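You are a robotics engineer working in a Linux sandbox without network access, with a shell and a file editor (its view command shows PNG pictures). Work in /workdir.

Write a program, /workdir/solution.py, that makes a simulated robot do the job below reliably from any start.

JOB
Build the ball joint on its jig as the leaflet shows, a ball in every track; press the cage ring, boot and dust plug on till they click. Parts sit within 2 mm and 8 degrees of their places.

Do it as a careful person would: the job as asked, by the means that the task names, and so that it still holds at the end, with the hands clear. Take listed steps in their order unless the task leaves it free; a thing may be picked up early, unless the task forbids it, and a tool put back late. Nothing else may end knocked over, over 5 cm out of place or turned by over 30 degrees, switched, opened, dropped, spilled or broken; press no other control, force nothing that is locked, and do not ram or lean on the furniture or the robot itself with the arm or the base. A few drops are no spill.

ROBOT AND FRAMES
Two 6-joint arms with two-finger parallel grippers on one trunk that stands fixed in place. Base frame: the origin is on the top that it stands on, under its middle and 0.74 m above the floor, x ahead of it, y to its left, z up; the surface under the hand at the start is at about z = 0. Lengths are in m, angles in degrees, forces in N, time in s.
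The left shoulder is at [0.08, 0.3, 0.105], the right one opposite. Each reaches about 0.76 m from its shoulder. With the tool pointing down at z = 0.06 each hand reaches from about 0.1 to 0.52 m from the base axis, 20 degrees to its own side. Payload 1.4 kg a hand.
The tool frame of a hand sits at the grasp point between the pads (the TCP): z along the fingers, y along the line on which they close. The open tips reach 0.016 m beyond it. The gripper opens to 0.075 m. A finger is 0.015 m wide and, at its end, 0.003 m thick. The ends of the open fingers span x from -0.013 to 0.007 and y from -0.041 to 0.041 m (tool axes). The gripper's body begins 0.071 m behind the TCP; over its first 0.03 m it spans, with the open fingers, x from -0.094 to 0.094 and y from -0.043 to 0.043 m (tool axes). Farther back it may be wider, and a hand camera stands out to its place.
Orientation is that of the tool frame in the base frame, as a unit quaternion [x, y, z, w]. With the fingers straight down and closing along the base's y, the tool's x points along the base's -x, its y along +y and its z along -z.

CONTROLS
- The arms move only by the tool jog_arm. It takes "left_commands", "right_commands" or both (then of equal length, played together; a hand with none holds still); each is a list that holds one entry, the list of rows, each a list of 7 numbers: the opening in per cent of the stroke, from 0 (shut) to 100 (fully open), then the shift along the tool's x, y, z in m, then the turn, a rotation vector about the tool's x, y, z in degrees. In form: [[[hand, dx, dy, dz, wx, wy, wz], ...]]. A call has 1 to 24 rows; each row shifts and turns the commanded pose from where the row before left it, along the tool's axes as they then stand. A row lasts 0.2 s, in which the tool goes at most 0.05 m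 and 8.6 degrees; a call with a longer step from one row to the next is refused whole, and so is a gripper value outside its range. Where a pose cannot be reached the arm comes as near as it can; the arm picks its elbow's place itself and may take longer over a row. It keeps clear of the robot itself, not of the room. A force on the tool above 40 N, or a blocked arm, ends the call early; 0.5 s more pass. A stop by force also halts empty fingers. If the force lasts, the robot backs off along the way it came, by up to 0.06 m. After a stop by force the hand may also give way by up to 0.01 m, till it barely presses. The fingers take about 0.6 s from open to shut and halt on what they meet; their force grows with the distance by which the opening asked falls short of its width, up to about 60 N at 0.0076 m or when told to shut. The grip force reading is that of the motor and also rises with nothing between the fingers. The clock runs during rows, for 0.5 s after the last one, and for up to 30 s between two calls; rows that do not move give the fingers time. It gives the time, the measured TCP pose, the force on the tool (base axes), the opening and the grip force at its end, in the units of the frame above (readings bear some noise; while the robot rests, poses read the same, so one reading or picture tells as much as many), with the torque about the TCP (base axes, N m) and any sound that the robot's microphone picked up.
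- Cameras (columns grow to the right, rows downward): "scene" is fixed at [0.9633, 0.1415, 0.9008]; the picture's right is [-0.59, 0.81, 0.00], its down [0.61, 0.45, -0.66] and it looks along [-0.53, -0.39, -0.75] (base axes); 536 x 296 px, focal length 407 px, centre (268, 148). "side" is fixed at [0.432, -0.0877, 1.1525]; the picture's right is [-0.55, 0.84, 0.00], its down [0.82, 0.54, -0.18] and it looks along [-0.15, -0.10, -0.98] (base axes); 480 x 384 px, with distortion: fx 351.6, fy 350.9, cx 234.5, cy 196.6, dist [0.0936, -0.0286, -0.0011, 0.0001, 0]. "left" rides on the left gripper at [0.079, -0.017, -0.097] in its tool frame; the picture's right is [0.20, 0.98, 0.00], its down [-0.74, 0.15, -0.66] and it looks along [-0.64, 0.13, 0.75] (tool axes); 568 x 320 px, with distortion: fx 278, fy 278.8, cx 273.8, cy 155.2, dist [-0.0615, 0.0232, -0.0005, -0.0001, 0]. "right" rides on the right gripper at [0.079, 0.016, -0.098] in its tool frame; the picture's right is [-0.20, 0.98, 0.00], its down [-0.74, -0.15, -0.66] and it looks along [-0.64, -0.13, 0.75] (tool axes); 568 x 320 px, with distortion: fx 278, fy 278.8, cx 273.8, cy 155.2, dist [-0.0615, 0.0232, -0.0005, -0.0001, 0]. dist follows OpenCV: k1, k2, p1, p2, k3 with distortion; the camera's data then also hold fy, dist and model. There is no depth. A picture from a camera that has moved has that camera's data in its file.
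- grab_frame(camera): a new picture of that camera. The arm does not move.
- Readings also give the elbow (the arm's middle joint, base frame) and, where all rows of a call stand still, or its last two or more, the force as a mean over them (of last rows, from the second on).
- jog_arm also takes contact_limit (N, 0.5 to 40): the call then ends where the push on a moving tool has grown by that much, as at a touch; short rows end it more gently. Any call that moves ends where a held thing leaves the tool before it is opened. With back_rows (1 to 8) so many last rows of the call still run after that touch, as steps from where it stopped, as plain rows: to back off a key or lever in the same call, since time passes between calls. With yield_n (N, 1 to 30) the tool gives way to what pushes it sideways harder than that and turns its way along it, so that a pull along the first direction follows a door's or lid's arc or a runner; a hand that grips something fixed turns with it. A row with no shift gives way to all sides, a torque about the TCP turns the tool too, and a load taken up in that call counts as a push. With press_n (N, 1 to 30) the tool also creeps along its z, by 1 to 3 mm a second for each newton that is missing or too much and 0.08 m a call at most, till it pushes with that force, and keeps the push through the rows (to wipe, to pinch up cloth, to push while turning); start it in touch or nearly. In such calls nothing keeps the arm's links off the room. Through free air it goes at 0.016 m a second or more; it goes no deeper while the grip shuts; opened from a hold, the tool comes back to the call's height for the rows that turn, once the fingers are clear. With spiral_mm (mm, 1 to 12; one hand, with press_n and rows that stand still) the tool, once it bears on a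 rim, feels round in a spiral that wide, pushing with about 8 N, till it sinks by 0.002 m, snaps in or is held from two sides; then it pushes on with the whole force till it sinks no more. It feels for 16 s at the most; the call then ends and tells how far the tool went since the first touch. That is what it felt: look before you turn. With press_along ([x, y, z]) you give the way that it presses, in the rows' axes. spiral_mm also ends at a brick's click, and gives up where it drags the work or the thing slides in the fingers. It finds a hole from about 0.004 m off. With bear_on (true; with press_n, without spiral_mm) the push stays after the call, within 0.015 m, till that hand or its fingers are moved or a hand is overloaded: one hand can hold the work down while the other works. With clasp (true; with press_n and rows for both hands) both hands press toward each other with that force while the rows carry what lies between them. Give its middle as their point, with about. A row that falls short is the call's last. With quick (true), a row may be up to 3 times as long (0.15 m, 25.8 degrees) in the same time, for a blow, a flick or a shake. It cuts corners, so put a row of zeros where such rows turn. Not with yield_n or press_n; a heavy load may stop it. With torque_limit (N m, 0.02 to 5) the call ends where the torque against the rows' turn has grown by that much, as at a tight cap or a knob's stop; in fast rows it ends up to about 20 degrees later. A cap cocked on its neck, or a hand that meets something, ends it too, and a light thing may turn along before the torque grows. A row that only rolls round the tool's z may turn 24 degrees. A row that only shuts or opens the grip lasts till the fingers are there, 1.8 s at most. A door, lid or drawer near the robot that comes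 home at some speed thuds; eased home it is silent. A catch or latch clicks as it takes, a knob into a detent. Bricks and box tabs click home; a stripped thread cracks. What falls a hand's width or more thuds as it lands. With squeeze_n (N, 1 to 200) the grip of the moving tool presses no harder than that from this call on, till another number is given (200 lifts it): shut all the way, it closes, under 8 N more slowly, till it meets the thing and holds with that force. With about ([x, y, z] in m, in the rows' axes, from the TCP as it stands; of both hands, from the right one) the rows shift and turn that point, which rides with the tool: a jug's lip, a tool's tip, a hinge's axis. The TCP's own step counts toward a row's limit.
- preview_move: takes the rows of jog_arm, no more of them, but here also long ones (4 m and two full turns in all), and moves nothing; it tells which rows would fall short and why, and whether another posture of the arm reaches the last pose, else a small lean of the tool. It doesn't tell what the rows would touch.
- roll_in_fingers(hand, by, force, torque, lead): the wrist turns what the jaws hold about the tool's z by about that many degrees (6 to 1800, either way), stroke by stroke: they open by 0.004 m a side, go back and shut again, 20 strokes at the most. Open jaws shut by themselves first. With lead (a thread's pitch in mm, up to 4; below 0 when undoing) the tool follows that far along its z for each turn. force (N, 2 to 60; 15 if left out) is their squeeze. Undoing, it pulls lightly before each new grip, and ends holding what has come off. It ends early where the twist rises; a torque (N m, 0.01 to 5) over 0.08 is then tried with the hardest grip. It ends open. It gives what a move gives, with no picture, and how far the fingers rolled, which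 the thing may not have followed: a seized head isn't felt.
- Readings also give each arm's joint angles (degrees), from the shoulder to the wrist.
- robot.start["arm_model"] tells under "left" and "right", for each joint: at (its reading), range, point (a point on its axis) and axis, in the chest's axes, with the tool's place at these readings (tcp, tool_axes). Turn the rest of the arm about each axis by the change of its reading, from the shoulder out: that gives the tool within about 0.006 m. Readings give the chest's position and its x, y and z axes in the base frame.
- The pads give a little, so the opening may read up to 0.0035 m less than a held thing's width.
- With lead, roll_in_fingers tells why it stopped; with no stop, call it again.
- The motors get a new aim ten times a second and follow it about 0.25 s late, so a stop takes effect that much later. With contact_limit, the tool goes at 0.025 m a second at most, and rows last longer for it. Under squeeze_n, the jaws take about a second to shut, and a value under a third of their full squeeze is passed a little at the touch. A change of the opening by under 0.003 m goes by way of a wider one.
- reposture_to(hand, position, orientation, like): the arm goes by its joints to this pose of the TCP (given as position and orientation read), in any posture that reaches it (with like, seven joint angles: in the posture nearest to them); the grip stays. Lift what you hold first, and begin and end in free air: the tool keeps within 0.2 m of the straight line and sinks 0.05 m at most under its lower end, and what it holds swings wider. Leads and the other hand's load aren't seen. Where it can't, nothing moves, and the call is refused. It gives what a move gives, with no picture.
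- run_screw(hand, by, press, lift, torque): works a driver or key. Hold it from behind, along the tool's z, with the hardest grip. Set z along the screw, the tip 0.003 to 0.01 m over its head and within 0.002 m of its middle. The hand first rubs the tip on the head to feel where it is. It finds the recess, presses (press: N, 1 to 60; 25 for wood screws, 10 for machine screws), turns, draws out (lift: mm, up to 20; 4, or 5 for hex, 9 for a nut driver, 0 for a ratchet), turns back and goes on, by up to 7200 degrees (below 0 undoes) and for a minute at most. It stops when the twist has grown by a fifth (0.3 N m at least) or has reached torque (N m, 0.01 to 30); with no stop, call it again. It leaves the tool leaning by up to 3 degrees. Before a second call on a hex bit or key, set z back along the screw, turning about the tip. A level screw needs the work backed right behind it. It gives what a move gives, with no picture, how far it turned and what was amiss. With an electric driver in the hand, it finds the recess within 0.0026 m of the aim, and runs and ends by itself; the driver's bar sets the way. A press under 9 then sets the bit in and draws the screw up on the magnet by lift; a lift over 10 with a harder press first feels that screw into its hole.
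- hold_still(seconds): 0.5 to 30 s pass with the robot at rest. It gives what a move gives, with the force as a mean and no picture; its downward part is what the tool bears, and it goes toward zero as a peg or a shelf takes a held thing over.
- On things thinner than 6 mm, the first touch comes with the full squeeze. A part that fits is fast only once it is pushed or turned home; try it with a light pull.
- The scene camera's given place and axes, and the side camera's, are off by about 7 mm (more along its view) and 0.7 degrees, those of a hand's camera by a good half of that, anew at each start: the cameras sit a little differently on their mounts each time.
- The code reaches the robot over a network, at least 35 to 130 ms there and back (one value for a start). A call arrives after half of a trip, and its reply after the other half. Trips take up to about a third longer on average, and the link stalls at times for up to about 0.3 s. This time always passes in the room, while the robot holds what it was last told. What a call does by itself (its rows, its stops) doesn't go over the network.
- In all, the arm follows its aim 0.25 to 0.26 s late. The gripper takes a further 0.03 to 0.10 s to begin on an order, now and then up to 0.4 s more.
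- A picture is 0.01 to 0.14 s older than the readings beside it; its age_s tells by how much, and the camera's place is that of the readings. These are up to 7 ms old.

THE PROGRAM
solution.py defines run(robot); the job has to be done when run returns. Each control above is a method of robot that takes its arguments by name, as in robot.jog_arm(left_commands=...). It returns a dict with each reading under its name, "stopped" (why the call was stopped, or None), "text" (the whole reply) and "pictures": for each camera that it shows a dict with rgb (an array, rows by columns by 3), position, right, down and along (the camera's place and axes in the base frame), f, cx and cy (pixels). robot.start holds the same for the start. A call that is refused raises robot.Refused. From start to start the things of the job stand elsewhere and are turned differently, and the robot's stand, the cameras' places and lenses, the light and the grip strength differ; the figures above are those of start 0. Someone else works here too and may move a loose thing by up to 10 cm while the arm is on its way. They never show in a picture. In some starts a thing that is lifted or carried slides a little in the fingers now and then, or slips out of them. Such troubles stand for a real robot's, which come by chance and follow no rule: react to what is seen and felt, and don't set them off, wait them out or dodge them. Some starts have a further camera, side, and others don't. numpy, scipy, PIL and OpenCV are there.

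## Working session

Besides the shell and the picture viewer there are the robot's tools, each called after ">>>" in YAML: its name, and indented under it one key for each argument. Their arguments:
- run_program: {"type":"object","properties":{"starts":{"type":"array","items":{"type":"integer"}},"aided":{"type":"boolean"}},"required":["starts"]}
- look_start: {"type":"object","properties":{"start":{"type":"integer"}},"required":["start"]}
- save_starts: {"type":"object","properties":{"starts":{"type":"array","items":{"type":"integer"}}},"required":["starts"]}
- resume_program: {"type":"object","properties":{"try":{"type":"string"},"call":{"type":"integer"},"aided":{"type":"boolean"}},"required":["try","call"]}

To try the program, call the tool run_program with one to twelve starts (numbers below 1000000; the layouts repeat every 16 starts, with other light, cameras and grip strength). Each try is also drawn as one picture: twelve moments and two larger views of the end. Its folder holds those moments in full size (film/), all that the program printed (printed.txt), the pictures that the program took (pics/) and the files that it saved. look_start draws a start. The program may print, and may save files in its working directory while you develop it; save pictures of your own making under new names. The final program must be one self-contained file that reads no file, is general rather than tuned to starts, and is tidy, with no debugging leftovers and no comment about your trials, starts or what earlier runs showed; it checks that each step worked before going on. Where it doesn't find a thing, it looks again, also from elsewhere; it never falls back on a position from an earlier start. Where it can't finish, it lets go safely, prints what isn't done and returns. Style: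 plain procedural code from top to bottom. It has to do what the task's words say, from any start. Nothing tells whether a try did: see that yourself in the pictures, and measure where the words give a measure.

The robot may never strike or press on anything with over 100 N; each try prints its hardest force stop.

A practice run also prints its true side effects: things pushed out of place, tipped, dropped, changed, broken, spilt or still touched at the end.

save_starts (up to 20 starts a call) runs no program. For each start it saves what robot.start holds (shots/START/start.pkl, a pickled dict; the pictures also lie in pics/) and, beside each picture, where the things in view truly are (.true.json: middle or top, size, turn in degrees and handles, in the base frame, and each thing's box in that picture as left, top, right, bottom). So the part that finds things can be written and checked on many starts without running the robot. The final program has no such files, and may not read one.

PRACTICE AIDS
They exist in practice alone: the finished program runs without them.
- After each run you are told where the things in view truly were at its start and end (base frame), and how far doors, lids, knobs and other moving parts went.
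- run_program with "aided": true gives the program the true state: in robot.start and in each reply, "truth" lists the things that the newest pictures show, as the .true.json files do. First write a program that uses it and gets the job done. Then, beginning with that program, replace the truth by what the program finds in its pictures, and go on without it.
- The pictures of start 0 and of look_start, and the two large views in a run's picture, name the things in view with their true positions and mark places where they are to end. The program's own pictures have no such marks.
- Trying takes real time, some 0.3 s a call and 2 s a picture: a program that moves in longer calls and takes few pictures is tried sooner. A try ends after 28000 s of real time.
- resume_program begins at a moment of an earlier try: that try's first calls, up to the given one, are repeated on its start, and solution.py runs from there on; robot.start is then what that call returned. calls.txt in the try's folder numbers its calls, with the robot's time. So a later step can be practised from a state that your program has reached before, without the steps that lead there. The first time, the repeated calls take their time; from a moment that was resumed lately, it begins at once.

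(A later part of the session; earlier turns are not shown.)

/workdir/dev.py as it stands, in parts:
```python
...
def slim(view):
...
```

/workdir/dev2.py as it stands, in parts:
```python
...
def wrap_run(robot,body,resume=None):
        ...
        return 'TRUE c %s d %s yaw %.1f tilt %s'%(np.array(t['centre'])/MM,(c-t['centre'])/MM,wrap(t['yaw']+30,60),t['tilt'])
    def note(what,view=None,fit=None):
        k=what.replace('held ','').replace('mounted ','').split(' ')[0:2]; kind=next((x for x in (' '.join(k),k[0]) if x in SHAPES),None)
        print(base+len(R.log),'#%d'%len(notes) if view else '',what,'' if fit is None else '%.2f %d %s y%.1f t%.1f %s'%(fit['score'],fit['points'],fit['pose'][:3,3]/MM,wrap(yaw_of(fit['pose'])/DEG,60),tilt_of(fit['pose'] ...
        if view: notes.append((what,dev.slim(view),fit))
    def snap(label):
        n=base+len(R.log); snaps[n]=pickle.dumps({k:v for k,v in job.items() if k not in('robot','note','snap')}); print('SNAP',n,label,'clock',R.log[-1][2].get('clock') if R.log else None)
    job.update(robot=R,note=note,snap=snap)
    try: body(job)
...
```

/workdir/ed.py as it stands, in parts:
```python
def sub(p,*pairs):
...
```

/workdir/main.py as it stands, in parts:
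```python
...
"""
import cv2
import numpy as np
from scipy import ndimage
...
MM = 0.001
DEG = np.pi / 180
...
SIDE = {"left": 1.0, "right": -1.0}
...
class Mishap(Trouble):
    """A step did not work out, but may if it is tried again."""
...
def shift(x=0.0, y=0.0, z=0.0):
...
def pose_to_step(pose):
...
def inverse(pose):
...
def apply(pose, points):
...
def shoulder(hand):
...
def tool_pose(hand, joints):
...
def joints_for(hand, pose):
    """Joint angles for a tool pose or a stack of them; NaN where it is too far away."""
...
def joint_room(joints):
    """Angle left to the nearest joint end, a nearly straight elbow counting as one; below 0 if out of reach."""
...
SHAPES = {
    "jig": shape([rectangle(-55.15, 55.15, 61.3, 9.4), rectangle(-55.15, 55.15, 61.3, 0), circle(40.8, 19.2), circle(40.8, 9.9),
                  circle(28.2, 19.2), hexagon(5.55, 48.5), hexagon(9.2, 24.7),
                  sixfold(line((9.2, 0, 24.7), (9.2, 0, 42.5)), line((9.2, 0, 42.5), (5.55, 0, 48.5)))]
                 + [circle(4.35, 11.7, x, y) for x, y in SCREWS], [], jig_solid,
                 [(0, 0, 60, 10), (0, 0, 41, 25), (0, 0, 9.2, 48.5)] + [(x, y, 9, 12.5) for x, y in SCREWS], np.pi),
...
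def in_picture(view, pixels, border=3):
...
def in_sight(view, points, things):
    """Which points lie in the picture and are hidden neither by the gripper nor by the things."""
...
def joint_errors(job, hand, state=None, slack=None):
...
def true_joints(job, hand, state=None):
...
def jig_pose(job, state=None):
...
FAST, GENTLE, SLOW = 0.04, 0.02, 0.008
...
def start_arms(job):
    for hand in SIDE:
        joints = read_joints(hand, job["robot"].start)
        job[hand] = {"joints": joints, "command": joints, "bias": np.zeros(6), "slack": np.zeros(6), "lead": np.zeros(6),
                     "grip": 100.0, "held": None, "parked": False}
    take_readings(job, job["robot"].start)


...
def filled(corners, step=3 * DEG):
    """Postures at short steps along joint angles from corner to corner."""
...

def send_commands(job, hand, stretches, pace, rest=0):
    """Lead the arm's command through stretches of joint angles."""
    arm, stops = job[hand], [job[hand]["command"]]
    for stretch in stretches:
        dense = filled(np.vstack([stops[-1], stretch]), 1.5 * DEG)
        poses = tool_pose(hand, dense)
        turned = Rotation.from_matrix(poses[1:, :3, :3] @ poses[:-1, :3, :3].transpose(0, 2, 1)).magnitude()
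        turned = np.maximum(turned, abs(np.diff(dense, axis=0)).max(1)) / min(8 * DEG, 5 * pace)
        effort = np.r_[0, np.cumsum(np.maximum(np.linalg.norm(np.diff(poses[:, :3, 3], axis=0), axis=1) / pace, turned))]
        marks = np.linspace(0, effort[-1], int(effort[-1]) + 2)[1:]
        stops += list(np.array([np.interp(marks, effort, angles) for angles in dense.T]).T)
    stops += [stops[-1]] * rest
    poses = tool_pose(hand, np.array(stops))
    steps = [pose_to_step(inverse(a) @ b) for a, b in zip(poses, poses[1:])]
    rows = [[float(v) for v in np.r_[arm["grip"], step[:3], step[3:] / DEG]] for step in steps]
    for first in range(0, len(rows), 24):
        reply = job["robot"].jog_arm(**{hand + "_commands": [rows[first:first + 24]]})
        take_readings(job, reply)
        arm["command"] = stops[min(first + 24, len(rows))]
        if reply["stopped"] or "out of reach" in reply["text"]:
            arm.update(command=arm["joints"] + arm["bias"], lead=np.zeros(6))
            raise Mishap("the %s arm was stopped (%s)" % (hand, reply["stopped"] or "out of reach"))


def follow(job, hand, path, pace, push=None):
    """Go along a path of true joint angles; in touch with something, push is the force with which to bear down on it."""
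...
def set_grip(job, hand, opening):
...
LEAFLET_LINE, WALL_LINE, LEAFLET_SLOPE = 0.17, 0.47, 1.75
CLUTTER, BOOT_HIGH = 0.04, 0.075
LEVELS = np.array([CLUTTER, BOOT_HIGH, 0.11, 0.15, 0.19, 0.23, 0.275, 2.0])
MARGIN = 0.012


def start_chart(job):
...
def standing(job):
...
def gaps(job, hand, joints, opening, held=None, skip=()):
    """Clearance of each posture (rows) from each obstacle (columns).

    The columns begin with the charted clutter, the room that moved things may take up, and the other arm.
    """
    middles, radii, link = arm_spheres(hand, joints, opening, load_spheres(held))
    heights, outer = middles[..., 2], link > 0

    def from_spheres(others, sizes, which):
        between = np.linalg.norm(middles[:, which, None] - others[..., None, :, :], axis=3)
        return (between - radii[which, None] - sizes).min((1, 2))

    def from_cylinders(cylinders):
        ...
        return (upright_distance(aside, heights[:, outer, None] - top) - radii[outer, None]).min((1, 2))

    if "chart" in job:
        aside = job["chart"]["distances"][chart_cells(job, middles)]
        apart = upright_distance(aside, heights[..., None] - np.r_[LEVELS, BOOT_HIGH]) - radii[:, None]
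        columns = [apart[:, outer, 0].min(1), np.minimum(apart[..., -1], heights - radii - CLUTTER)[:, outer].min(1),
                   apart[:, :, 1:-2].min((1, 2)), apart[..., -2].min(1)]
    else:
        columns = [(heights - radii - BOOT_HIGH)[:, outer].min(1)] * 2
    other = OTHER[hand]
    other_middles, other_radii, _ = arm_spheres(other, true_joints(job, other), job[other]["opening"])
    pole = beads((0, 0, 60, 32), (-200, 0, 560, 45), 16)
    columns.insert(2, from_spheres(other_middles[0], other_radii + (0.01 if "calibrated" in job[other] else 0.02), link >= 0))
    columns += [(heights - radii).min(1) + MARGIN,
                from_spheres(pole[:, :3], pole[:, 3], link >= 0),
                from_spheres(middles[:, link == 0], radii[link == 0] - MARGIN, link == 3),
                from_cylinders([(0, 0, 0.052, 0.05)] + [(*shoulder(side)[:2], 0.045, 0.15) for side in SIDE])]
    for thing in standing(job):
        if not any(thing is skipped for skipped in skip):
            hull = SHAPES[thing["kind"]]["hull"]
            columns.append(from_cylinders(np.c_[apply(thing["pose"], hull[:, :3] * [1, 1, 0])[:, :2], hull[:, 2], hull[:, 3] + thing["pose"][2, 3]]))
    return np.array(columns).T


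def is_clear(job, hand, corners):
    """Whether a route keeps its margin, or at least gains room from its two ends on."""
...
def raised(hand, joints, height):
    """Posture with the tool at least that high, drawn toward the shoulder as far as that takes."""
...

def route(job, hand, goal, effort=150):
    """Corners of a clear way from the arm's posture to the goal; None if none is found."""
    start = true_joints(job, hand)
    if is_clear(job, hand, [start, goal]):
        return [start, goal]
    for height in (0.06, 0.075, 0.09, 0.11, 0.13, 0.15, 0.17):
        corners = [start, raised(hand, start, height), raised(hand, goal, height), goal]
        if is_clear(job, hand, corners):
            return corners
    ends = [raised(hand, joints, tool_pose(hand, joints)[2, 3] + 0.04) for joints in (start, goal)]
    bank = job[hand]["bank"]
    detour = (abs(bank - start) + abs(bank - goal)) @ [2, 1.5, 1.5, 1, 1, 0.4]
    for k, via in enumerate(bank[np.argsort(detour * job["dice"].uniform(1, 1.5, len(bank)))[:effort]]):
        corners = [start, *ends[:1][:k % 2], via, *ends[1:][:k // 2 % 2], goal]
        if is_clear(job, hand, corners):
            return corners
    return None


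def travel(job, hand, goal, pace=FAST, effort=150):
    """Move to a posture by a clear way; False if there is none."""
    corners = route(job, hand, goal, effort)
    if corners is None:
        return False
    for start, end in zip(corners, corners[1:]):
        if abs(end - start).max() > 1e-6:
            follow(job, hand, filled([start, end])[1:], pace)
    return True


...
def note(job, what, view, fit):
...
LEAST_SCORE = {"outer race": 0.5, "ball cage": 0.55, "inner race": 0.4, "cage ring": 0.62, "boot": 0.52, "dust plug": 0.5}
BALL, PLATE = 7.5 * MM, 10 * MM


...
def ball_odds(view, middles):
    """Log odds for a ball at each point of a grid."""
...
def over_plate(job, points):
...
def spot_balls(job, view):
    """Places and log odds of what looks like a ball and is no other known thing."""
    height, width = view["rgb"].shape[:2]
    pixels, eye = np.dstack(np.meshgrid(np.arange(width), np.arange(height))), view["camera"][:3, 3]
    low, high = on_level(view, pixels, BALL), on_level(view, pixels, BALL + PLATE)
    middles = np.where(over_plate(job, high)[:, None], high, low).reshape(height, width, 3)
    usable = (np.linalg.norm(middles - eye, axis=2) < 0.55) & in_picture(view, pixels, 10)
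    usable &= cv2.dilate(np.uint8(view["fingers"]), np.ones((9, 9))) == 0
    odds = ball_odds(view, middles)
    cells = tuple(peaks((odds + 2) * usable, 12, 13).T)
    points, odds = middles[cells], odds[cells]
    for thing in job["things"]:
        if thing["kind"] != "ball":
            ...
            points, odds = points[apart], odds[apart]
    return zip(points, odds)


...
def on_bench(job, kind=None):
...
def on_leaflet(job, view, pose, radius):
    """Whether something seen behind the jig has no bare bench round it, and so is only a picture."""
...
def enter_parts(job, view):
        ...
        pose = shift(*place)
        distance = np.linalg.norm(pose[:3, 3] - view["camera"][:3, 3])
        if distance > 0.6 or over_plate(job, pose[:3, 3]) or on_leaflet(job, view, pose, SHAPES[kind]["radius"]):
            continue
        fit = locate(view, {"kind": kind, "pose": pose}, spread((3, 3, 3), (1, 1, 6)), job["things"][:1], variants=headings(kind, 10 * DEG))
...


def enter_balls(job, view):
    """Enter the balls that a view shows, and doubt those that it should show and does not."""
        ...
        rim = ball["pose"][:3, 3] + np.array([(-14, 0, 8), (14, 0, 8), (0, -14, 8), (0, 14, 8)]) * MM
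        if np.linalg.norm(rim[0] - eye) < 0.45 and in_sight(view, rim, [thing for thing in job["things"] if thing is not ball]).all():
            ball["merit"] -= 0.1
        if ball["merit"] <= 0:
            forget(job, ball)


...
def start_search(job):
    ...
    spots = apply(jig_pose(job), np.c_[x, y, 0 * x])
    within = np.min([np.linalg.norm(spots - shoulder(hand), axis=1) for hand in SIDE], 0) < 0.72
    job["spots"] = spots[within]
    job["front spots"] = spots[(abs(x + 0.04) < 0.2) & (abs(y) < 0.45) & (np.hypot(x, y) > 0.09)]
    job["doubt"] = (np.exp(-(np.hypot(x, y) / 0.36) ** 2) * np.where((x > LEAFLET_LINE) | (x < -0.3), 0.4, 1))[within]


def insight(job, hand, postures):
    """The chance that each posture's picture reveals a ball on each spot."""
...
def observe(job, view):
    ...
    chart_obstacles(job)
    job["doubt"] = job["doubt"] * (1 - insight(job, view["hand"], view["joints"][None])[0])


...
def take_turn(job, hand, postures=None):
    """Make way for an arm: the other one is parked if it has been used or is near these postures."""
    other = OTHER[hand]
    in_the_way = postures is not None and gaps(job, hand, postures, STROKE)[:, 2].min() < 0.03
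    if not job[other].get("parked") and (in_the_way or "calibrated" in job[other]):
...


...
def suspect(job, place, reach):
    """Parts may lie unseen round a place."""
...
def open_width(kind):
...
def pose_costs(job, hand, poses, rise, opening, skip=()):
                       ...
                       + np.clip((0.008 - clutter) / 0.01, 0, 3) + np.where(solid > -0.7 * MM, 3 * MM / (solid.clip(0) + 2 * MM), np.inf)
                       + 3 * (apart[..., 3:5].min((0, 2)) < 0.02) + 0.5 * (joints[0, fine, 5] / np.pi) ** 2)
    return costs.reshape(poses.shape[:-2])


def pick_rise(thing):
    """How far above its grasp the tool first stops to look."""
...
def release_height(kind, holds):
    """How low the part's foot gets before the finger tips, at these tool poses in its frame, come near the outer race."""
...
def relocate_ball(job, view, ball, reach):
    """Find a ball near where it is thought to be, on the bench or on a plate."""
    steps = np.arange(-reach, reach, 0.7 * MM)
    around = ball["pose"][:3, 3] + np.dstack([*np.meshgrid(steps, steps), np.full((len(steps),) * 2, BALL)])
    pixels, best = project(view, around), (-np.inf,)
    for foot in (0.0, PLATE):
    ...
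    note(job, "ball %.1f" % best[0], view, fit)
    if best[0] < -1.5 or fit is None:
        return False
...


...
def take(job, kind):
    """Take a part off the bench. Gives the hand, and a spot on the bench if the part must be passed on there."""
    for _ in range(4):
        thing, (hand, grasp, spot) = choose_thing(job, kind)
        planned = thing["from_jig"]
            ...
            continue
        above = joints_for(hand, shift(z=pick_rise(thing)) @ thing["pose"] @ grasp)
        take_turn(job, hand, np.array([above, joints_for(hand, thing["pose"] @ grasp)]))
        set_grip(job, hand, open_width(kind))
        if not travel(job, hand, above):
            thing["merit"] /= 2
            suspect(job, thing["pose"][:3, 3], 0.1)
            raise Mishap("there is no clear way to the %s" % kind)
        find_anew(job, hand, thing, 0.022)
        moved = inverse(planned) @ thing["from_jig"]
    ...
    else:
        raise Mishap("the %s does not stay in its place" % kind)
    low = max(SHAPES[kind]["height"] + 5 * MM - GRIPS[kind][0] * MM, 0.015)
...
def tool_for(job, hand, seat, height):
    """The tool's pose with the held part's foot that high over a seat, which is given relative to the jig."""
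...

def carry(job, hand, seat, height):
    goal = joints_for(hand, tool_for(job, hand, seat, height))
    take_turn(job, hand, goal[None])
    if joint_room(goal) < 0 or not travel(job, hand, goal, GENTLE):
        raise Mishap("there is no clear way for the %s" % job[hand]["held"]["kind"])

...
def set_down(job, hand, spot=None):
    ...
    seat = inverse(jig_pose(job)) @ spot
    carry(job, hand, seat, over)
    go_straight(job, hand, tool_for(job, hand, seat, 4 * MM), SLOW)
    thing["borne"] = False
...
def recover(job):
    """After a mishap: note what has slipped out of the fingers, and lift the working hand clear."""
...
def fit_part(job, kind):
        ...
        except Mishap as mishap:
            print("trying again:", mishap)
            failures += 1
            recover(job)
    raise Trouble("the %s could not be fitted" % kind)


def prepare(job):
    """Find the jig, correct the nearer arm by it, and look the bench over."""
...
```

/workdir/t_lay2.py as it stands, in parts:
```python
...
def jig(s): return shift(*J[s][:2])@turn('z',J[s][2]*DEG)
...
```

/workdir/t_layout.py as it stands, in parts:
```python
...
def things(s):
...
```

View /workdir/tmp/m1.png

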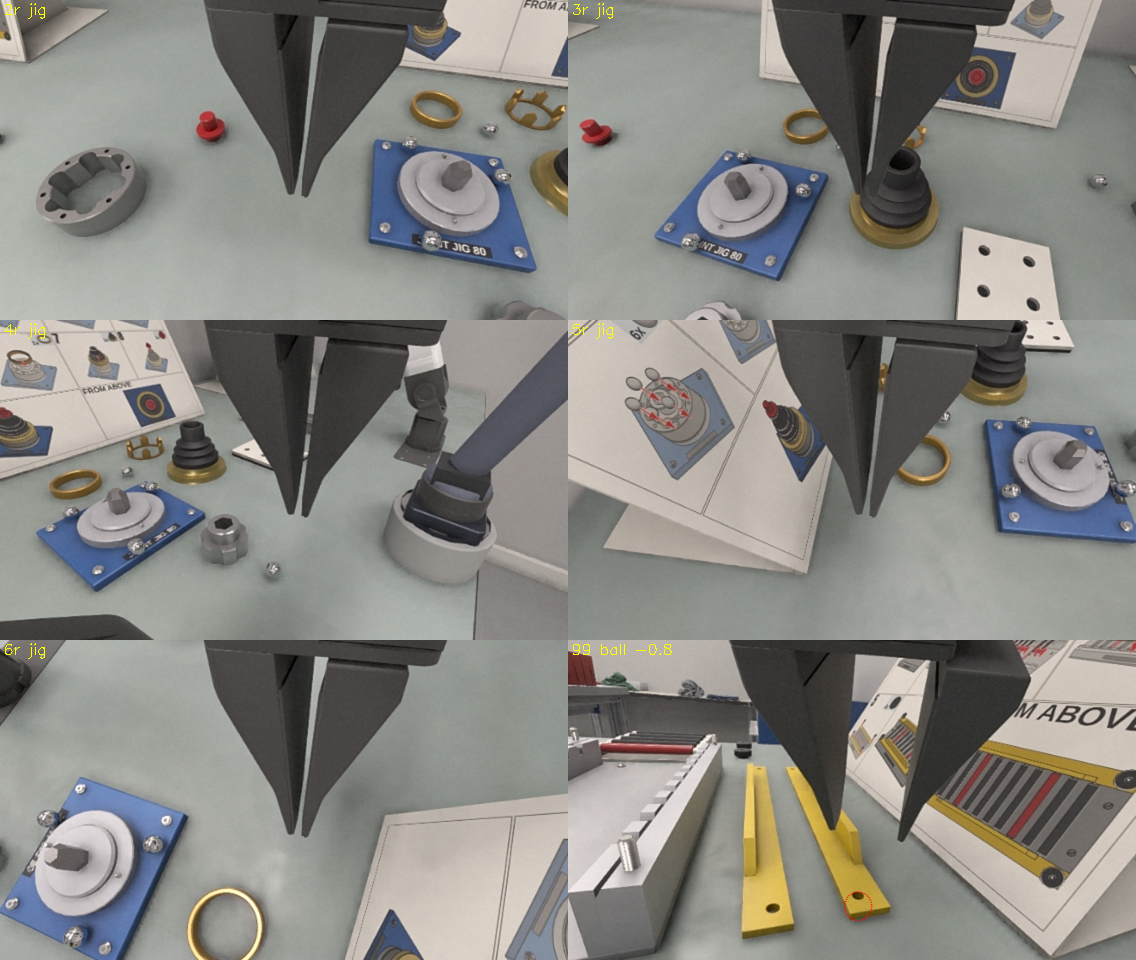

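```bash
cd /workdir
cat t_lay2.py | head -30; python3 - <<'E'
import sys; sys.argv=['x']
import io,contextlib
with contextlib.redirect_stdout(io.StringIO()):
    import t_lay2,t_layout
from main import *
np.set_printoptions(suppress=True,precision=2,linewidth=200)
for s in range(16):
    J=t_lay2.jig(s); T=t_layout.things(s)
    P=np.array([apply(inverse(J),t['centre']) for t in T if t['name'] in ('outer race','ball cage','inner race','steel ball','cage ring','rubber boot','dust plug')])
    O=[(t['name'],apply(inverse(J),t['centre'])[:2].round(2).tolist()) for t in T if t['name'] not in ('outer race','ball cage','inner race','steel ball','cage ring','rubber boot','dust plug')]
    print(s,len(P),'x',P[:,0].min().round(2),P[:,0].max().round(2),'y',P[:,1].min().round(2),P[:,1].max().round(2),'r',np.hypot(P[:,0],P[:,1]).max().round(2),O[:7])
E
```

```text
from t_layout import *
from main import *
J={0:(.330,-.017,90),1:(.292,-.175,45),4:(.221,-.104,45),14:(.2215,-.175,45),3:(.174,.221,135),2:(.283,.271,0),6:(.283,.17,0),10:(.283,.07,0)}
for a,b in ((8,0),(15,0),(5,2),(7,2),(9,6),(11,6),(13,6),(12,10)): J[a]=J[b]
def jig(s): return shift(*J[s][:2])@turn('z',J[s][2]*DEG)
PARTS=('outer race','ball cage','inner race','steel ball','cage ring','rubber boot','dust plug')
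def dist(t,p):
    if t['name'] in PARTS: return np.linalg.norm(p-t['centre'][:2])-t['size'][0]/2
    l=abs(apply(turn('z',-t['yaw']*DEG),np.r_[p-t['centre'][:2],0])[:2])-np.array(t['size'][:2])/2
    return np.linalg.norm(np.maximum(l,0))+min(l.max(),0)
if __name__=='__main__':
  for s in range(16):
    T=things(s); P=jig(s); print(s,'jig r L %.2f R %.2f'%tuple(np.linalg.norm((P[:3,3]-shoulder(h))[:2]) for h in SIDE),end=' | ')
    for t in T:
        if t['name'] in PARTS:
            p=np.array(t['centre'][:2]); g=min((dist(u,p)-t['size'][0]/2,u['name']) for u in T if u is not t)
            l=apply(inverse(P),np.array(t['centre']))/MM; r=[np.linalg.norm(p-shoulder(h)[:2]) for h in SIDE]
            if g[0]<.012 or min(r)>.45 or min(r)<.13 or t['name']=='steel ball' and (t['centre'][2]>.01 or abs(l[:2]).max()<80): print('%s(%.0f,%.0f,z%.0f) r%.2f/%.2f gap%.0f:%s;'%(t['name'].split()[-1],*l,*r,g[0]/MM,g[1].split()[-1]),end=' ')
    print()
0 8 x -0.18 0.11 y -0.31 0.23 r 0.33 [('ball holder', [-0.02, -0.23]), ('stepped jaw', [0.1, -0.39]), ('stepped jaw', [0.04, -0.39]), ('stepped jaw', [-0.02, -0.39])]
1 12 x -0.18 0.16 y -0.3 0.27 r 0.32 [('ball holder', [-0.02, -0.23]), ('stepped jaw', [-0.02, -0.39]), ('stepped jaw', [0.04, -0.39]), ('stepped jaw', [0.1, -0.39])]
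2 12 x -0.15 0.27 y -0.37 0.3 r 0.4 [('leaflet', [0.29, 0.01]), ('stepped jaw', [0.1, -0.39]), ('stepped jaw', [0.04, -0.39]), ('leaflet', [0.33, -0.67])]
3 12 x -0.18 0.16 y -0.34 0.26 r 0.36 [('ball holder', [-0.02, -0.24]), ('stepped jaw', [-0.02, -0.39]), ('stepped jaw', [0.04, -0.39]), ('stepped jaw', [0.1, -0.39])]
4 12 x -0.17 0.16 y -0.2 0.31 r 0.31 [('ball holder', [-0.02, -0.23]), ('stepped jaw', [-0.02, -0.39]), ('stepped jaw', [0.04, -0.39]), ('stepped jaw', [0.1, -0.39])]
5 9 x -0.17 0.13 y -0.25 0.29 r 0.31 [('stepped jaw', [0.1, -0.39]), ('stepped jaw', [0.04, -0.39]), ('leaflet', [0.33, -0.67]), ('leaflet', [0.33, -0.09]), ('stepped jaw', [-0.02, -0.39]), ('probe cradle', [0.12, -0.82]), ('probe cradle', [0.07, -0.82])]
6 12 x -0.16 0.15 y -0.34 0.3 r 0.36 [('stepped jaw', [0.1, -0.39]), ('stepped jaw', [0.04, -0.39]), ('stepped jaw', [-0.02, -0.39]), ('leaflet', [0.31, -0.1])]
7 12 x -0.15 0.17 y -0.29 0.24 r 0.32 [('stepped jaw', [0.1, -0.39]), ('stepped jaw', [0.04, -0.39]), ('leaflet', [0.33, -0.67]), ('leaflet', [0.31, -0.13])]
8 12 x -0.22 0.16 y -0.31 0.21 r 0.33 [('leaflet', [0.34, -0.13]), ('ball holder', [-0.02, -0.23]), ('stepped jaw', [0.1, -0.39]), ('stepped jaw', [0.04, -0.39])]
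9 12 x -0.15 0.17 y -0.28 0.28 r 0.3 [('stepped jaw', [0.1, -0.39]), ('stepped jaw', [0.04, -0.39]), ('stepped jaw', [-0.02, -0.39]), ('leaflet', [0.35, -0.03])]
10 12 x -0.18 0.24 y -0.34 0.26 r 0.39 [('stepped jaw', [0.1, -0.39]), ('stepped jaw', [0.04, -0.39]), ('stepped jaw', [-0.02, -0.39]), ('ball holder', [-0.02, -0.24])]
11 12 x -0.2 0.21 y -0.29 0.14 r 0.35 [('stepped jaw', [0.1, -0.39]), ('stepped jaw', [0.04, -0.39]), ('stepped jaw', [-0.02, -0.39]), ('leaflet', [0.31, 0.02])]
12 12 x -0.16 0.2 y -0.29 0.19 r 0.35 [('stepped jaw', [0.1, -0.39]), ('stepped jaw', [0.04, -0.39]), ('stepped jaw', [-0.02, -0.39]), ('leaflet', [0.28, 0.05])]
13 12 x -0.21 0.17 y -0.3 0.3 r 0.34 [('stepped jaw', [0.1, -0.39]), ('stepped jaw', [0.04, -0.39]), ('stepped jaw', [-0.02, -0.39]), ('leaflet', [0.3, 0.01])]
14 12 x -0.17 0.15 y -0.36 0.24 r 0.4 [('ball holder', [-0.02, -0.23]), ('stepped jaw', [0.04, -0.39]), ('stepped jaw', [-0.02, -0.39]), ('stepped jaw', [0.1, -0.39])]
15 12 x -0.23 0.15 y -0.34 0.2 r 0.37 [('leaflet', [0.36, -0.02]), ('ball holder', [-0.02, -0.23]), ('stepped jaw', [-0.02, -0.39])]
```

```bash
cd /workdir; python3 - <<'E'
from ed import sub
sub('p01_head.py',('import cv2\n','import re\n\nimport cv2\n'))
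sub('p06_motion.py',
('"grip": 100.0, "held": None, "parked": False}','"grip": 100.0, "held": None, "parked": False, "barred": np.full((1, 6), 9.0)}'),
('''def send_commands(job, hand, stretches, pace, rest=0):''','''def rows_through(job, hand, stops):
    """The robot's rows that lead from the first of these commanded postures through the others."""
    poses = tool_pose(hand, np.array(stops))
    steps = [pose_to_step(inverse(a) @ b) for a, b in zip(poses, poses[1:])]
    return [[float(v) for v in np.r_[job[hand]["grip"], step[:3], step[3:] / DEG]] for step in steps]


def bar(job, hand, joints):
    """Remember a posture that the robot will not take."""
    job[hand]["barred"] = np.vstack([job[hand]["barred"], joints])


def robot_allows(job, hand, corners):
    """Ask the robot whether it would go this way, for it keeps clear of itself by rules of its own."""
    arm, path = job[hand], filled(corners, DEG)
    stops = path[np.linspace(0, len(path) - 1, 25).astype(int)[1:]]
    rows = rows_through(job, hand, np.vstack([arm["command"], stops - joint_errors(job, hand) + arm["bias"]]))
    try:
        text = job["robot"].preview_move(**{hand + "_commands": [rows]})["text"]
    except job["robot"].Refused:
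        return False
    short = re.search(r"fall short: row (\\d+)", text)
    if short:
        bar(job, hand, stops[[int(short.group(1)) - 1] + [-1] * ("no clear posture" in text)])
    return not short


def send_commands(job, hand, stretches, pace, rest=0):'''),
('''    poses = tool_pose(hand, np.array(stops))
    steps = [pose_to_step(inverse(a) @ b) for a, b in zip(poses, poses[1:])]
    rows = [[float(v) for v in np.r_[arm["grip"], step[:3], step[3:] / DEG]] for step in steps]
    for first''','''    rows = rows_through(job, hand, stops)
    for first'''),
('''        if reply["stopped"] or "out of reach" in reply["text"]:
''','''        if "out of reach" in reply["text"]:
            bar(job, hand, arm["command"] + joint_errors(job, hand))
        if reply["stopped"] or "out of reach" in reply["text"]:
'''))
sub('p07_plan.py',
('''    The columns begin with the charted clutter, the room that moved things may take up, and the other arm.
''','''    The columns: charted clutter, the room that moved things may take up, the other arm, the leaflet,
    the wall, the bench, three for the robot's own body, the barred postures, and each known thing.
'''),
('''                from_cylinders([(0, 0, 0.052, 0.05)] + [(*shoulder(side)[:2], 0.045, 0.15) for side in SIDE])]
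''','''                from_cylinders([(0, 0, 0.055, 0.055)] + [(*shoulder(side)[:2], 0.052, 0.15) for side in SIDE]),
                np.linalg.norm((np.atleast_2d(joints)[:, None] - job[hand]["barred"]) * [1, 1, 1, 0.6, 0.6, 0.3], axis=2).min(1) / 4 - 0.015]
'''),
('''def route(job, hand, goal, effort=150):
    """Corners of a clear way from the arm's posture to the goal; None if none is found."""
    start = true_joints(job, hand)
    if is_clear(job, hand, [start, goal]):
        return [start, goal]
    for height in (0.06, 0.075, 0.09, 0.11, 0.13, 0.15, 0.17):
        corners = [start, raised(hand, start, height), raised(hand, goal, height), goal]
        if is_clear(job, hand, corners):
            return corners
''','''def routes(job, hand, goal, effort):
    """Corners of ways from the arm's posture to the goal, the plainer ones first."""
    start = true_joints(job, hand)
    yield [start, goal]
    for height in (0.06, 0.075, 0.09, 0.11, 0.13, 0.15, 0.17):
        yield [start, raised(hand, start, height), raised(hand, goal, height), goal]
'''),
('''        corners = [start, *ends[:1][:k % 2], via, *ends[1:][:k // 2 % 2], goal]
        if is_clear(job, hand, corners):
            return corners
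    return None


def travel(job, hand, goal, pace=FAST, effort=150):
    """Move to a posture by a clear way; False if there is none."""
    corners = route(job, hand, goal, effort)
    if corners is None:
        return False
    for start, end in zip(corners, corners[1:]):
        if abs(end - start).max() > 1e-6:
            follow(job, hand, filled([start, end])[1:], pace)
    return True
''','''        yield [start, *ends[:1][:k % 2], via, *ends[1:][:k // 2 % 2], goal]


def travel(job, hand, goal, pace=FAST, effort=150, onward=()):
    """Move to a posture by a clear way, if the robot can then go on through the onward postures; else False."""
    for corners in routes(job, hand, goal, effort):
        if is_clear(job, hand, corners):
            if robot_allows(job, hand, [*corners, *onward]):
                for start, end in zip(corners, corners[1:]):
                    if abs(end - start).max() > 1e-6:
                        follow(job, hand, filled([start, end])[1:], pace)
                return True
            if gaps(job, hand, np.array([goal, *onward]), 0.0)[:, BARRED].min() < 0:
                break
    return False
'''),
('MARGIN = 0.012\n','MARGIN = 0.012\nOTHER_ARM, LEAFLET_AND_WALL, BODY, BARRED = 2, slice(3, 5), slice(6, 9), 9\n'),
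('columns = [(heights - radii - BOOT_HIGH)[:, outer].min(1)] * 2','columns = [(heights - radii - BOOT_HIGH)[:, outer].min(1)] * 2 + [np.ones(len(heights))] * 2'),
('columns.insert(2, ','columns.insert(OTHER_ARM, '))
sub('p09_survey.py',('STROKE)[:, 2].min()','STROKE)[:, OTHER_ARM].min()'),
('''    usable = (np.linalg.norm(middles - eye, axis=2) < 0.55) & in_picture(view, pixels, 10)
''','''    usable = (np.linalg.norm(middles - eye, axis=2) < 0.55) & in_picture(view, pixels, 10)
    usable &= np.linalg.norm(middles - jig_pose(job)[:3, 3], axis=2) < WORKPLACE
'''),
('BALL, PLATE = 7.5 * MM, 10 * MM\n','BALL, PLATE, WORKPLACE = 7.5 * MM, 10 * MM, 0.55\n'),
('''        if distance > 0.6 or over_plate(job, pose[:3, 3]) or on_leaflet(job, view, pose, SHAPES[kind]["radius"]):
''','''        if distance > 0.6 or np.linalg.norm(place - jig_pose(job)[:2, 3]) > WORKPLACE:
            continue
        if over_plate(job, pose[:3, 3]) or on_leaflet(job, view, pose, SHAPES[kind]["radius"]):
'''),
('''    job["doubt"] = (np.exp(-(np.hypot(x, y) / 0.36) ** 2) * np.where((x > LEAFLET_LINE) | (x < -0.3), 0.4, 1))[within]
''','''    job["doubt"] = job["usual"] = (np.exp(-(np.hypot(x, y) / 0.34) ** 2) * np.where((x > LEAFLET_LINE) | (x < -0.3), 0.4, 1))[within]
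'''),
('''    job["doubt"] = job["doubt"] * (1 - insight(job, view["hand"], view["joints"][None])[0])
''','''    shown = insight(job, view["hand"], view["joints"][None])[0] * in_sight(view, job["spots"] + [0, 0, BALL], standing(job))
    job["doubt"] = job["doubt"] * (1 - shown) + 0.01 * job["usual"]
    note(job, "observe", view, None)
'''),
('''    within = np.min([np.linalg.norm(spots - shoulder(hand), axis=1) for hand in SIDE], 0) < 0.72
''','''    within = (np.min([np.linalg.norm(spots - shoulder(hand), axis=1) for hand in SIDE], 0) < 0.72) & (np.hypot(x, y) < WORKPLACE)
'''),
('''        if np.linalg.norm(rim[0] - eye) < 0.45 and in_sight(view, rim, [thing for thing in job["things"] if thing is not ball]).all():
            ball["merit"] -= 0.1
''','''        if np.linalg.norm(rim[0] - eye) < 0.45 and in_sight(view, rim, [thing for thing in job["things"] if thing is not ball]).all():
            ball["merit"] -= 0.1 if ball["merit"] < 0.3 or ball_odds(view, spots_round(ball, 8 * MM)).max() < -5 else 0
'''),
('''def enter_balls(job, view):''','''def spots_round(ball, reach):
    """A grid of places at which a ball's middle may be."""
    steps = np.arange(-reach, reach, 0.7 * MM)
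    return ball["pose"][:3, 3] + np.dstack([*np.meshgrid(steps, steps), np.full((len(steps),) * 2, BALL)])


def enter_balls(job, view):'''))
sub('p10_grasp.py',('+ 3 * (apart[..., 3:5].min((0, 2)) < 0.02) + 0.5','+ 3 * (apart[..., LEAFLET_AND_WALL].min((0, 2)) < 0.02)\n                       + np.clip((0.022 - apart[..., BODY].min((0, 2))) / 0.006, 0, 4) + 0.5'))
sub('p11_take.py',
('''    steps = np.arange(-reach, reach, 0.7 * MM)
    around = ball["pose"][:3, 3] + np.dstack([*np.meshgrid(steps, steps), np.full((len(steps),) * 2, BALL)])
''','''    around = spots_round(ball, reach)
'''),
('if best[0] < -1.5 or fit is None:','if best[0] < (-4 if ball["merit"] > 0.3 else -1) or fit is None:'),
('''    for _ in range(4):
        thing, (hand''','''    for _ in range(12):
        thing, (hand'''),
('''        above = joints_for(hand, shift(z=pick_rise(thing)) @ thing["pose"] @ grasp)
        take_turn(job, hand, np.array([above, joints_for(hand, thing["pose"] @ grasp)]))
        set_grip(job, hand, open_width(kind))
        if not travel(job, hand, above):
            thing["merit"] /= 2
            suspect(job, thing["pose"][:3, 3], 0.1)
            raise Mishap("there is no clear way to the %s" % kind)
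''','''        above, down = (joints_for(hand, shift(z=rise) @ thing["pose"] @ grasp) for rise in (pick_rise(thing), 0))
        take_turn(job, hand, np.array([above, down]))
        set_grip(job, hand, open_width(kind))
        if not travel(job, hand, above, onward=[down]):
            bar(job, hand, above)
            continue
'''),
('raise Mishap("the %s does not stay in its place" % kind)','raise Mishap("the hand cannot get to the %s" % kind)'))
sub('p12_place.py',
('''def carry(job, hand, seat, height):
    goal = joints_for(hand, tool_for(job, hand, seat, height))
    take_turn(job, hand, goal[None])
    if joint_room(goal) < 0 or not travel(job, hand, goal, GENTLE):
''','''def carry(job, hand, seat, height, lowest):
    """Bring the held part to a height over a seat, from where it can go on down to the lowest height."""
    goal, down = (joints_for(hand, tool_for(job, hand, seat, z)) for z in (height, lowest))
    take_turn(job, hand, goal[None])
    if joint_room(np.array([goal, down])).min() < 0 or not travel(job, hand, goal, GENTLE, onward=[down]):
        bar(job, hand, np.nan_to_num(goal, nan=9.0))
'''),
('carry(job, hand, seat, over)\n    go_straight','carry(job, hand, seat, over, 0.0)\n    go_straight'),
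('''    carry(job, hand, seat, over)
    check_both''','''    carry(job, hand, seat, over, release_height(kind, inverse(thing["in_tool"])))
    check_both'''))
sub('p13_job.py',
('''            failures += 1
            recover(job)
''','''            failures += 1
            for _ in range(3):
                with suppress(Mishap):
                    recover(job)
                    break
'''))
sub('p01_head.py',('import re\n','import re\nfrom contextlib import suppress\n'))
sub('/workdir/dev2.py',
("        if view: notes.append((what,dev.slim(view),fit))\n","        if view:\n            v=dev.slim(view); v.pop('hues',0); v.pop('bare',0); v.update(truth=R.truth,jig=jig_pose(job),things=[dict(t) for t in job['things']],call=base+len(R.log),bench=np.median(job[view['hand']].get('bench samples',[[0,0,0]])[-1500:],0))\n            notes.append((what,v,fit))\n"),
("    def note(what,view=None,fit=None):\n","    def note(what,view=None,fit=None):\n        if what=='observe': what+=' '+' '.join('%s%d,%d:%.2f'%(t['kind'][:1] if t['kind']=='ball' else t['kind'][-4:],*(t['pose'][:2,3]/MM),t['merit']) for t in on_bench(job))\n"))
E
./build.sh; grep -n "route(" t_plan.py main.py | head; cat > sm.py <<'E'
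"""sm.py RUN : short summary of each start of a run"""
import sys,glob,re
for d in sorted(glob.glob('/workdir/runs/%s_*'%sys.argv[1]),key=lambda d:int(d.split('start')[-1])):
    t=open(d+'/out.txt').read().split('\n'); out=[]; last=''
    for l in t:
        if l.startswith('SNAP'): w=l.split(); last='%s@%s'%(' '.join(w[2:-2]),w[1])
        elif l.startswith('trying') or l.startswith('main.') or 'Error' in l or l.startswith('DONE') or l.startswith('stopped') or l.startswith('missing') and '[]' not in l:
            m=last+': '+l.replace('trying again: ','')[:110]
            if out and out[-1][0]==m: out[-1][1]+=1
            else: out.append([m,1])
    print(d.split('/')[-1],' | '.join(m+(' x%d'%n if n>1 else '') for m,n in out))
E
```

```text
(no output)
```

>>> run_program:
  starts: [0,3,6,14]
  aided: true

```text
start 0: the program ran to its end; ended at 710 s after 674 calls; force stops 0; side effects: none; picture: runs/017_start0/film.png
truly, at the start (base frame, m): outer race middle [0.179, -0.026, 0.013], turned -32.0 degrees; ball cage middle [0.103, 0.092, 0.009], turned 113.0 degrees; inner race middle [0.482, -0.084, 0.017], turned 26.0 degrees; steel ball middle [0.535, -0.151, 0.008], turned 123.0 degrees; steel ball middle [0.637, -0.135, 0.008], turned 61.0 degrees; cage ring middle [0.207, -0.194, 0.006], turned 121.0 degrees; rubber boot middle [0.454, 0.085, 0.035], turned -126.0 degrees; dust plug middle [0.386, -0.139, 0.015], turned -134.0 degrees; ball holder middle [0.565, -0.037, 0.005], turned 0.0 degrees; stepped jaw middle [0.719, 0.083, 0.012], turned 3.0 degrees; stepped jaw middle [0.719, 0.027, 0.012], turned -6.0 degrees; stepped jaw middle [0.719, -0.033, 0.012], turned 4.0 degrees
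truly, at the end (base frame, m): outer race middle [0.33, -0.017, 0.033], turned -60.0 degrees; ball cage middle [0.33, -0.017, 0.034], turned 60.0 degrees; inner race middle [0.33, -0.017, 0.042], turned 60.0 degrees; steel ball middle [0.823, -0.061, 0.008], turned 41.0 degrees; cage ring middle [0.207, -0.194, 0.006], turned 121.0 degrees; rubber boot middle [0.454, 0.085, 0.035], turned -126.0 degrees; dust plug middle [0.386, -0.139, 0.015], turned -134.0 degrees; ball holder middle [0.565, -0.037, 0.005], turned 0.0 degrees; stepped jaw middle [0.719, 0.027, 0.012], turned -6.0 degrees; stepped jaw middle [0.719, -0.033, 0.012], turned 4.0 degrees; stepped jaw middle [0.719, 0.083, 0.012], turned 3.0 degrees
 body(job)
         ~~~~^^^^^
  File "solution.py", line 7, in body
    job['snap'](kind); fit_part(job,kind)
                       ~~~~~~~~^^^^^^^^^^
  File "/workdir/main.py", line 2032, in fit_part
    raise Trouble("the %s could not be fitted" % kind)
main.Trouble: the ball could not be fitted

start 3: the program ran to its end; ended at 461 s after 435 calls; force stops 0; side effects: none; picture: runs/017_start3/film.png
truly, at the start (base frame, m): outer race middle [0.121, 0.047, 0.013], turned 48.0 degrees; ball cage middle [-0.064, 0.092, 0.009], turned -119.0 degrees; inner race middle [0.051, 0.144, 0.017], turned -156.0 degrees; steel ball middle [0.493, 0.284, 0.008], turned 49.0 degrees; steel ball middle [0.187, 0.352, 0.008], turned 60.0 degrees; steel ball middle [0.433, 0.264, 0.008], turned 171.0 degrees; steel ball middle [0.269, 0.28, 0.008], turned 63.0 degrees; steel ball middle [0.491, 0.385, 0.008], turned -134.0 degrees; steel ball middle [0.334, 0.2, 0.008], turned 139.0 degrees; cage ring middle [0.284, 0.138, 0.006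], turned -86.0 degrees; rubber boot middle [0.224, 0.442, 0.035], turned -84.0 degrees; dust plug middle [0.119, 0.389, 0.015], turned -60.0 degrees; ball holder middle [0.355, 0.373, 0.005], turned 45.0 degrees; stepped jaw middle [0.461, 0.485, 0.012], turned 49.0 degrees; stepped jaw middle [0.418, 0.527, 0.012], turned 39.0 degrees; stepped jaw middle [0.378, 0.567, 0.012], turned 48.0 degrees
truly, at the end (base frame, m): outer race middle [0.174, 0.221, 0.033], turned -15.0 degrees; ball cage middle [0.174, 0.221, 0.034], turned 105.0 degrees; inner race middle [0.175, 0.222, 0.042], turned -75.0 degrees; steel ball middle [0.148, 0.229, 0.036], turned 38.0 degrees; steel ball middle [0.194, 0.241, 0.036], turned 16.0 degrees; steel ball middle [0.155, 0.202, 0.036], turned 50.0 degrees; steel ball middle [0.201, 0.214, 0.036], turned 45.0 degrees; steel ball middle [0.182, 0.195, 0.036], turned 67.0 degrees; cage ring middle [0.174, 0.221, 0.05], turned -41.0 degrees; rubber boot middle [0.174, 0.221, 0.074], turned -162.0 degrees; dust plug middle [0.174, 0.222, 0.114], turned -15.0 degrees; leaflet middle [0.014, 0.514, 0.133], turned 50.0 degrees; ball holder middle [0.355, 0.373, 0.005], turned 45.0 degrees; stepped jaw middle [0.378, 0.567, 0.012], turned 48.0 degrees; stepped jaw middle [0.418, 0.527, 0.012], turned 39.0 degrees; stepped jaw middle [0.461, 0.485, 0.012], turned 49.0 degrees
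DONE

start 6: the program ran to its end; ended at 855 s after 836 calls; force stops 0; side effects: none; picture: runs/017_start6/film.png
truly, at the start (base frame, m): outer race middle [0.22, 0.473, 0.013], turned 157.0 degrees; ball cage middle [0.429, 0.049, 0.009], turned 180.0 degrees; inner race middle [0.176, 0.129, 0.017], turned -66.0 degrees; steel ball middle [0.306, 0.12, 0.018], turned 99.0 degrees; steel ball middle [0.231, 0.188, 0.018], turned 39.0 degrees; steel ball middle [0.411, -0.165, 0.008], turned -121.0 degrees; steel ball middle [0.118, 0.128, 0.008], turned 133.0 degrees; steel ball middle [0.33, 0.2, 0.018], turned -14.0 degrees; steel ball middle [0.382, 0.108, 0.008], turned -16.0 degrees; cage ring middle [0.406, 0.164, 0.006], turned -88.0 degrees; rubber boot middle [0.323, 0.036, 0.035], turned 180.0 degrees; dust plug middle [0.316, 0.402, 0.015], turned -179.0 degrees; stepped jaw middle [0.383, -0.219, 0.012], turned -87.0 degrees; stepped jaw middle [0.327, -0.219, 0.012], turned -96.0 degrees; stepped jaw middle [0.267, -0.219, 0.012], turned -86.0 degrees; leaflet middle [0.59, 0.073, 0.133], turned -90.0 degrees
truly, at the end (base frame, m): outer race middle [0.283, 0.17, 0.033], turned 90.0 degrees; ball cage middle [0.283, 0.17, 0.034], turned 150.0 degrees; inner race middle [0.283, 0.17, 0.042], turned -90.0 degrees; steel ball middle [0.283, 0.142, 0.036], turned 73.0 degrees; steel ball middle [0.259, 0.183, 0.036], turned 24.0 degrees; steel ball middle [0.307, 0.183, 0.036], turned -64.0 degrees; steel ball middle [0.259, 0.156, 0.036], turned -136.0 degrees; steel ball middle [0.306, 0.156, 0.036], turned -117.0 degrees; steel ball middle [0.283, 0.197, 0.036], turned -46.0 degrees; cage ring middle [0.283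, 0.17, 0.05], turned -24.0 degrees; rubber boot middle [0.283, 0.17, 0.074], turned -164.0 degrees; dust plug middle [0.283, 0.169, 0.114], turned 122.0 degrees; roller middle [0.128, 0.612, 0.016], turned -90.0 degrees; setting ring middle [0.266, -0.67, 0.013], turned 180.0 degrees; roller middle [0.128, 0.645, 0.016], turned -90.0 degrees; thumb nut middle [0.253, 0.645, 0.007], turned -180.0 degrees
DONE

start 14: the program ran to its end; ended at 1090 s after 1051 calls; force stops 0; side effects: none; picture: runs/017_start14/film.png
truly, at the start (base frame, m): outer race middle [0.005, -0.149, 0.013], turned 153.0 degrees; ball cage middle [0.104, 0.042, 0.009], turned 85.0 degrees; inner race middle [0.363, -0.116, 0.017], turned -62.0 degrees; steel ball middle [0.262, -0.277, 0.008], turned -79.0 degrees; steel ball middle [0.358, -0.547, 0.008], turned -139.0 degrees; steel ball middle [0.429, -0.347, 0.018], turned 22.0 degrees; steel ball middle [0.191, -0.214, 0.018], turned 13.0 degrees; steel ball middle [0.481, -0.233, 0.008], turned 175.0 degrees; steel ball middle [0.475, -0.286, 0.008], turned -48.0 degrees; cage ring middle [0.3, -0.044, 0.006], turned -129.0 degrees; rubber boot middle [0.174, -0.355, 0.035], turned -20.0 degrees; dust plug middle [0.351, -0.215, 0.015], turned 23.0 degrees; ball holder middle [0.373, -0.355, 0.005], turned -45.0 degrees; stepped jaw middle [0.527, -0.418, 0.012], turned -51.0 degrees; stepped jaw middle [0.485, -0.461, 0.012], turned -41.0 degrees; stepped jaw middle [0.567, -0.378, 0.012], turned -42.0 degrees
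truly, at the end (base frame, m): outer race middle [0.222, -0.175, 0.033], turned -45.0 degrees; ball cage middle [0.222, -0.175, 0.034], turned 74.0 degrees; inner race middle [0.221, -0.175, 0.042], turned 15.0 degrees; steel ball middle [0.195, -0.182, 0.036], turned -53.0 degrees; steel ball middle [0.248, -0.168, 0.036], turned -58.0 degrees; steel ball middle [0.191, -0.214, 0.018], turned 13.0 degrees; cage ring middle [0.3, -0.044, 0.006], turned -129.0 degrees; rubber boot middle [0.174, -0.355, 0.035], turned -20.0 degrees; dust plug middle [0.351, -0.215, 0.015], turned 23.0 degrees; ball holder middle [0.373, -0.355, 0.005], turned -45.0 degrees; leaflet middle [0.559, -0.057, 0.133], turned -45.0 degrees
 body(job)
         ~~~~^^^^^
  File "solution.py", line 7, in body
    job['snap'](kind); fit_part(job,kind)
                       ~~~~~~~~^^^^^^^^^^
  File "/workdir/main.py", line 2032, in fit_part
    raise Trouble("the %s could not be fitted" % kind)
main.Trouble: the ball could not be fitted
```

```bash
cd /workdir; python3 sm.py 017; du -sh runs/017*; df -h . | tail -1
```

```text
017_start0 ball@265: the fingers missed the ball | ball@265: the fingers did not get down round the ball | ball@265: the fingers missed the ball | ball@265: the ball is not where it was seen | ball@265: the fingers missed the ball | ball@265: the ball is not where it was seen x9 | ball@265: main.Trouble: the ball could not be fitted
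017_start3 dust plug@330: the left arm was stopped (out of reach) | dust plug@330: the hand cannot get to the dust plug | end@433: DONE
017_start6 ball@115: the ball is not where it was seen | ball@151: the ball is not where it was seen | ball@284: the ball is not where it was seen x10 | end@834: DONE
017_start14 ball@214: the fingers did not get down round the ball | ball@249: the ball is not where it was seen x4 | ball@249: the hand cannot get to the ball | ball@249: the ball is not where it was seen x9 | ball@249: main.Trouble: the ball could not be fitted
288M	runs/017_start0
381M	runs/017_start14
306M	runs/017_start3
432M	runs/017_start6
/dev/vda        252G  4.3G   77G   6% /
```

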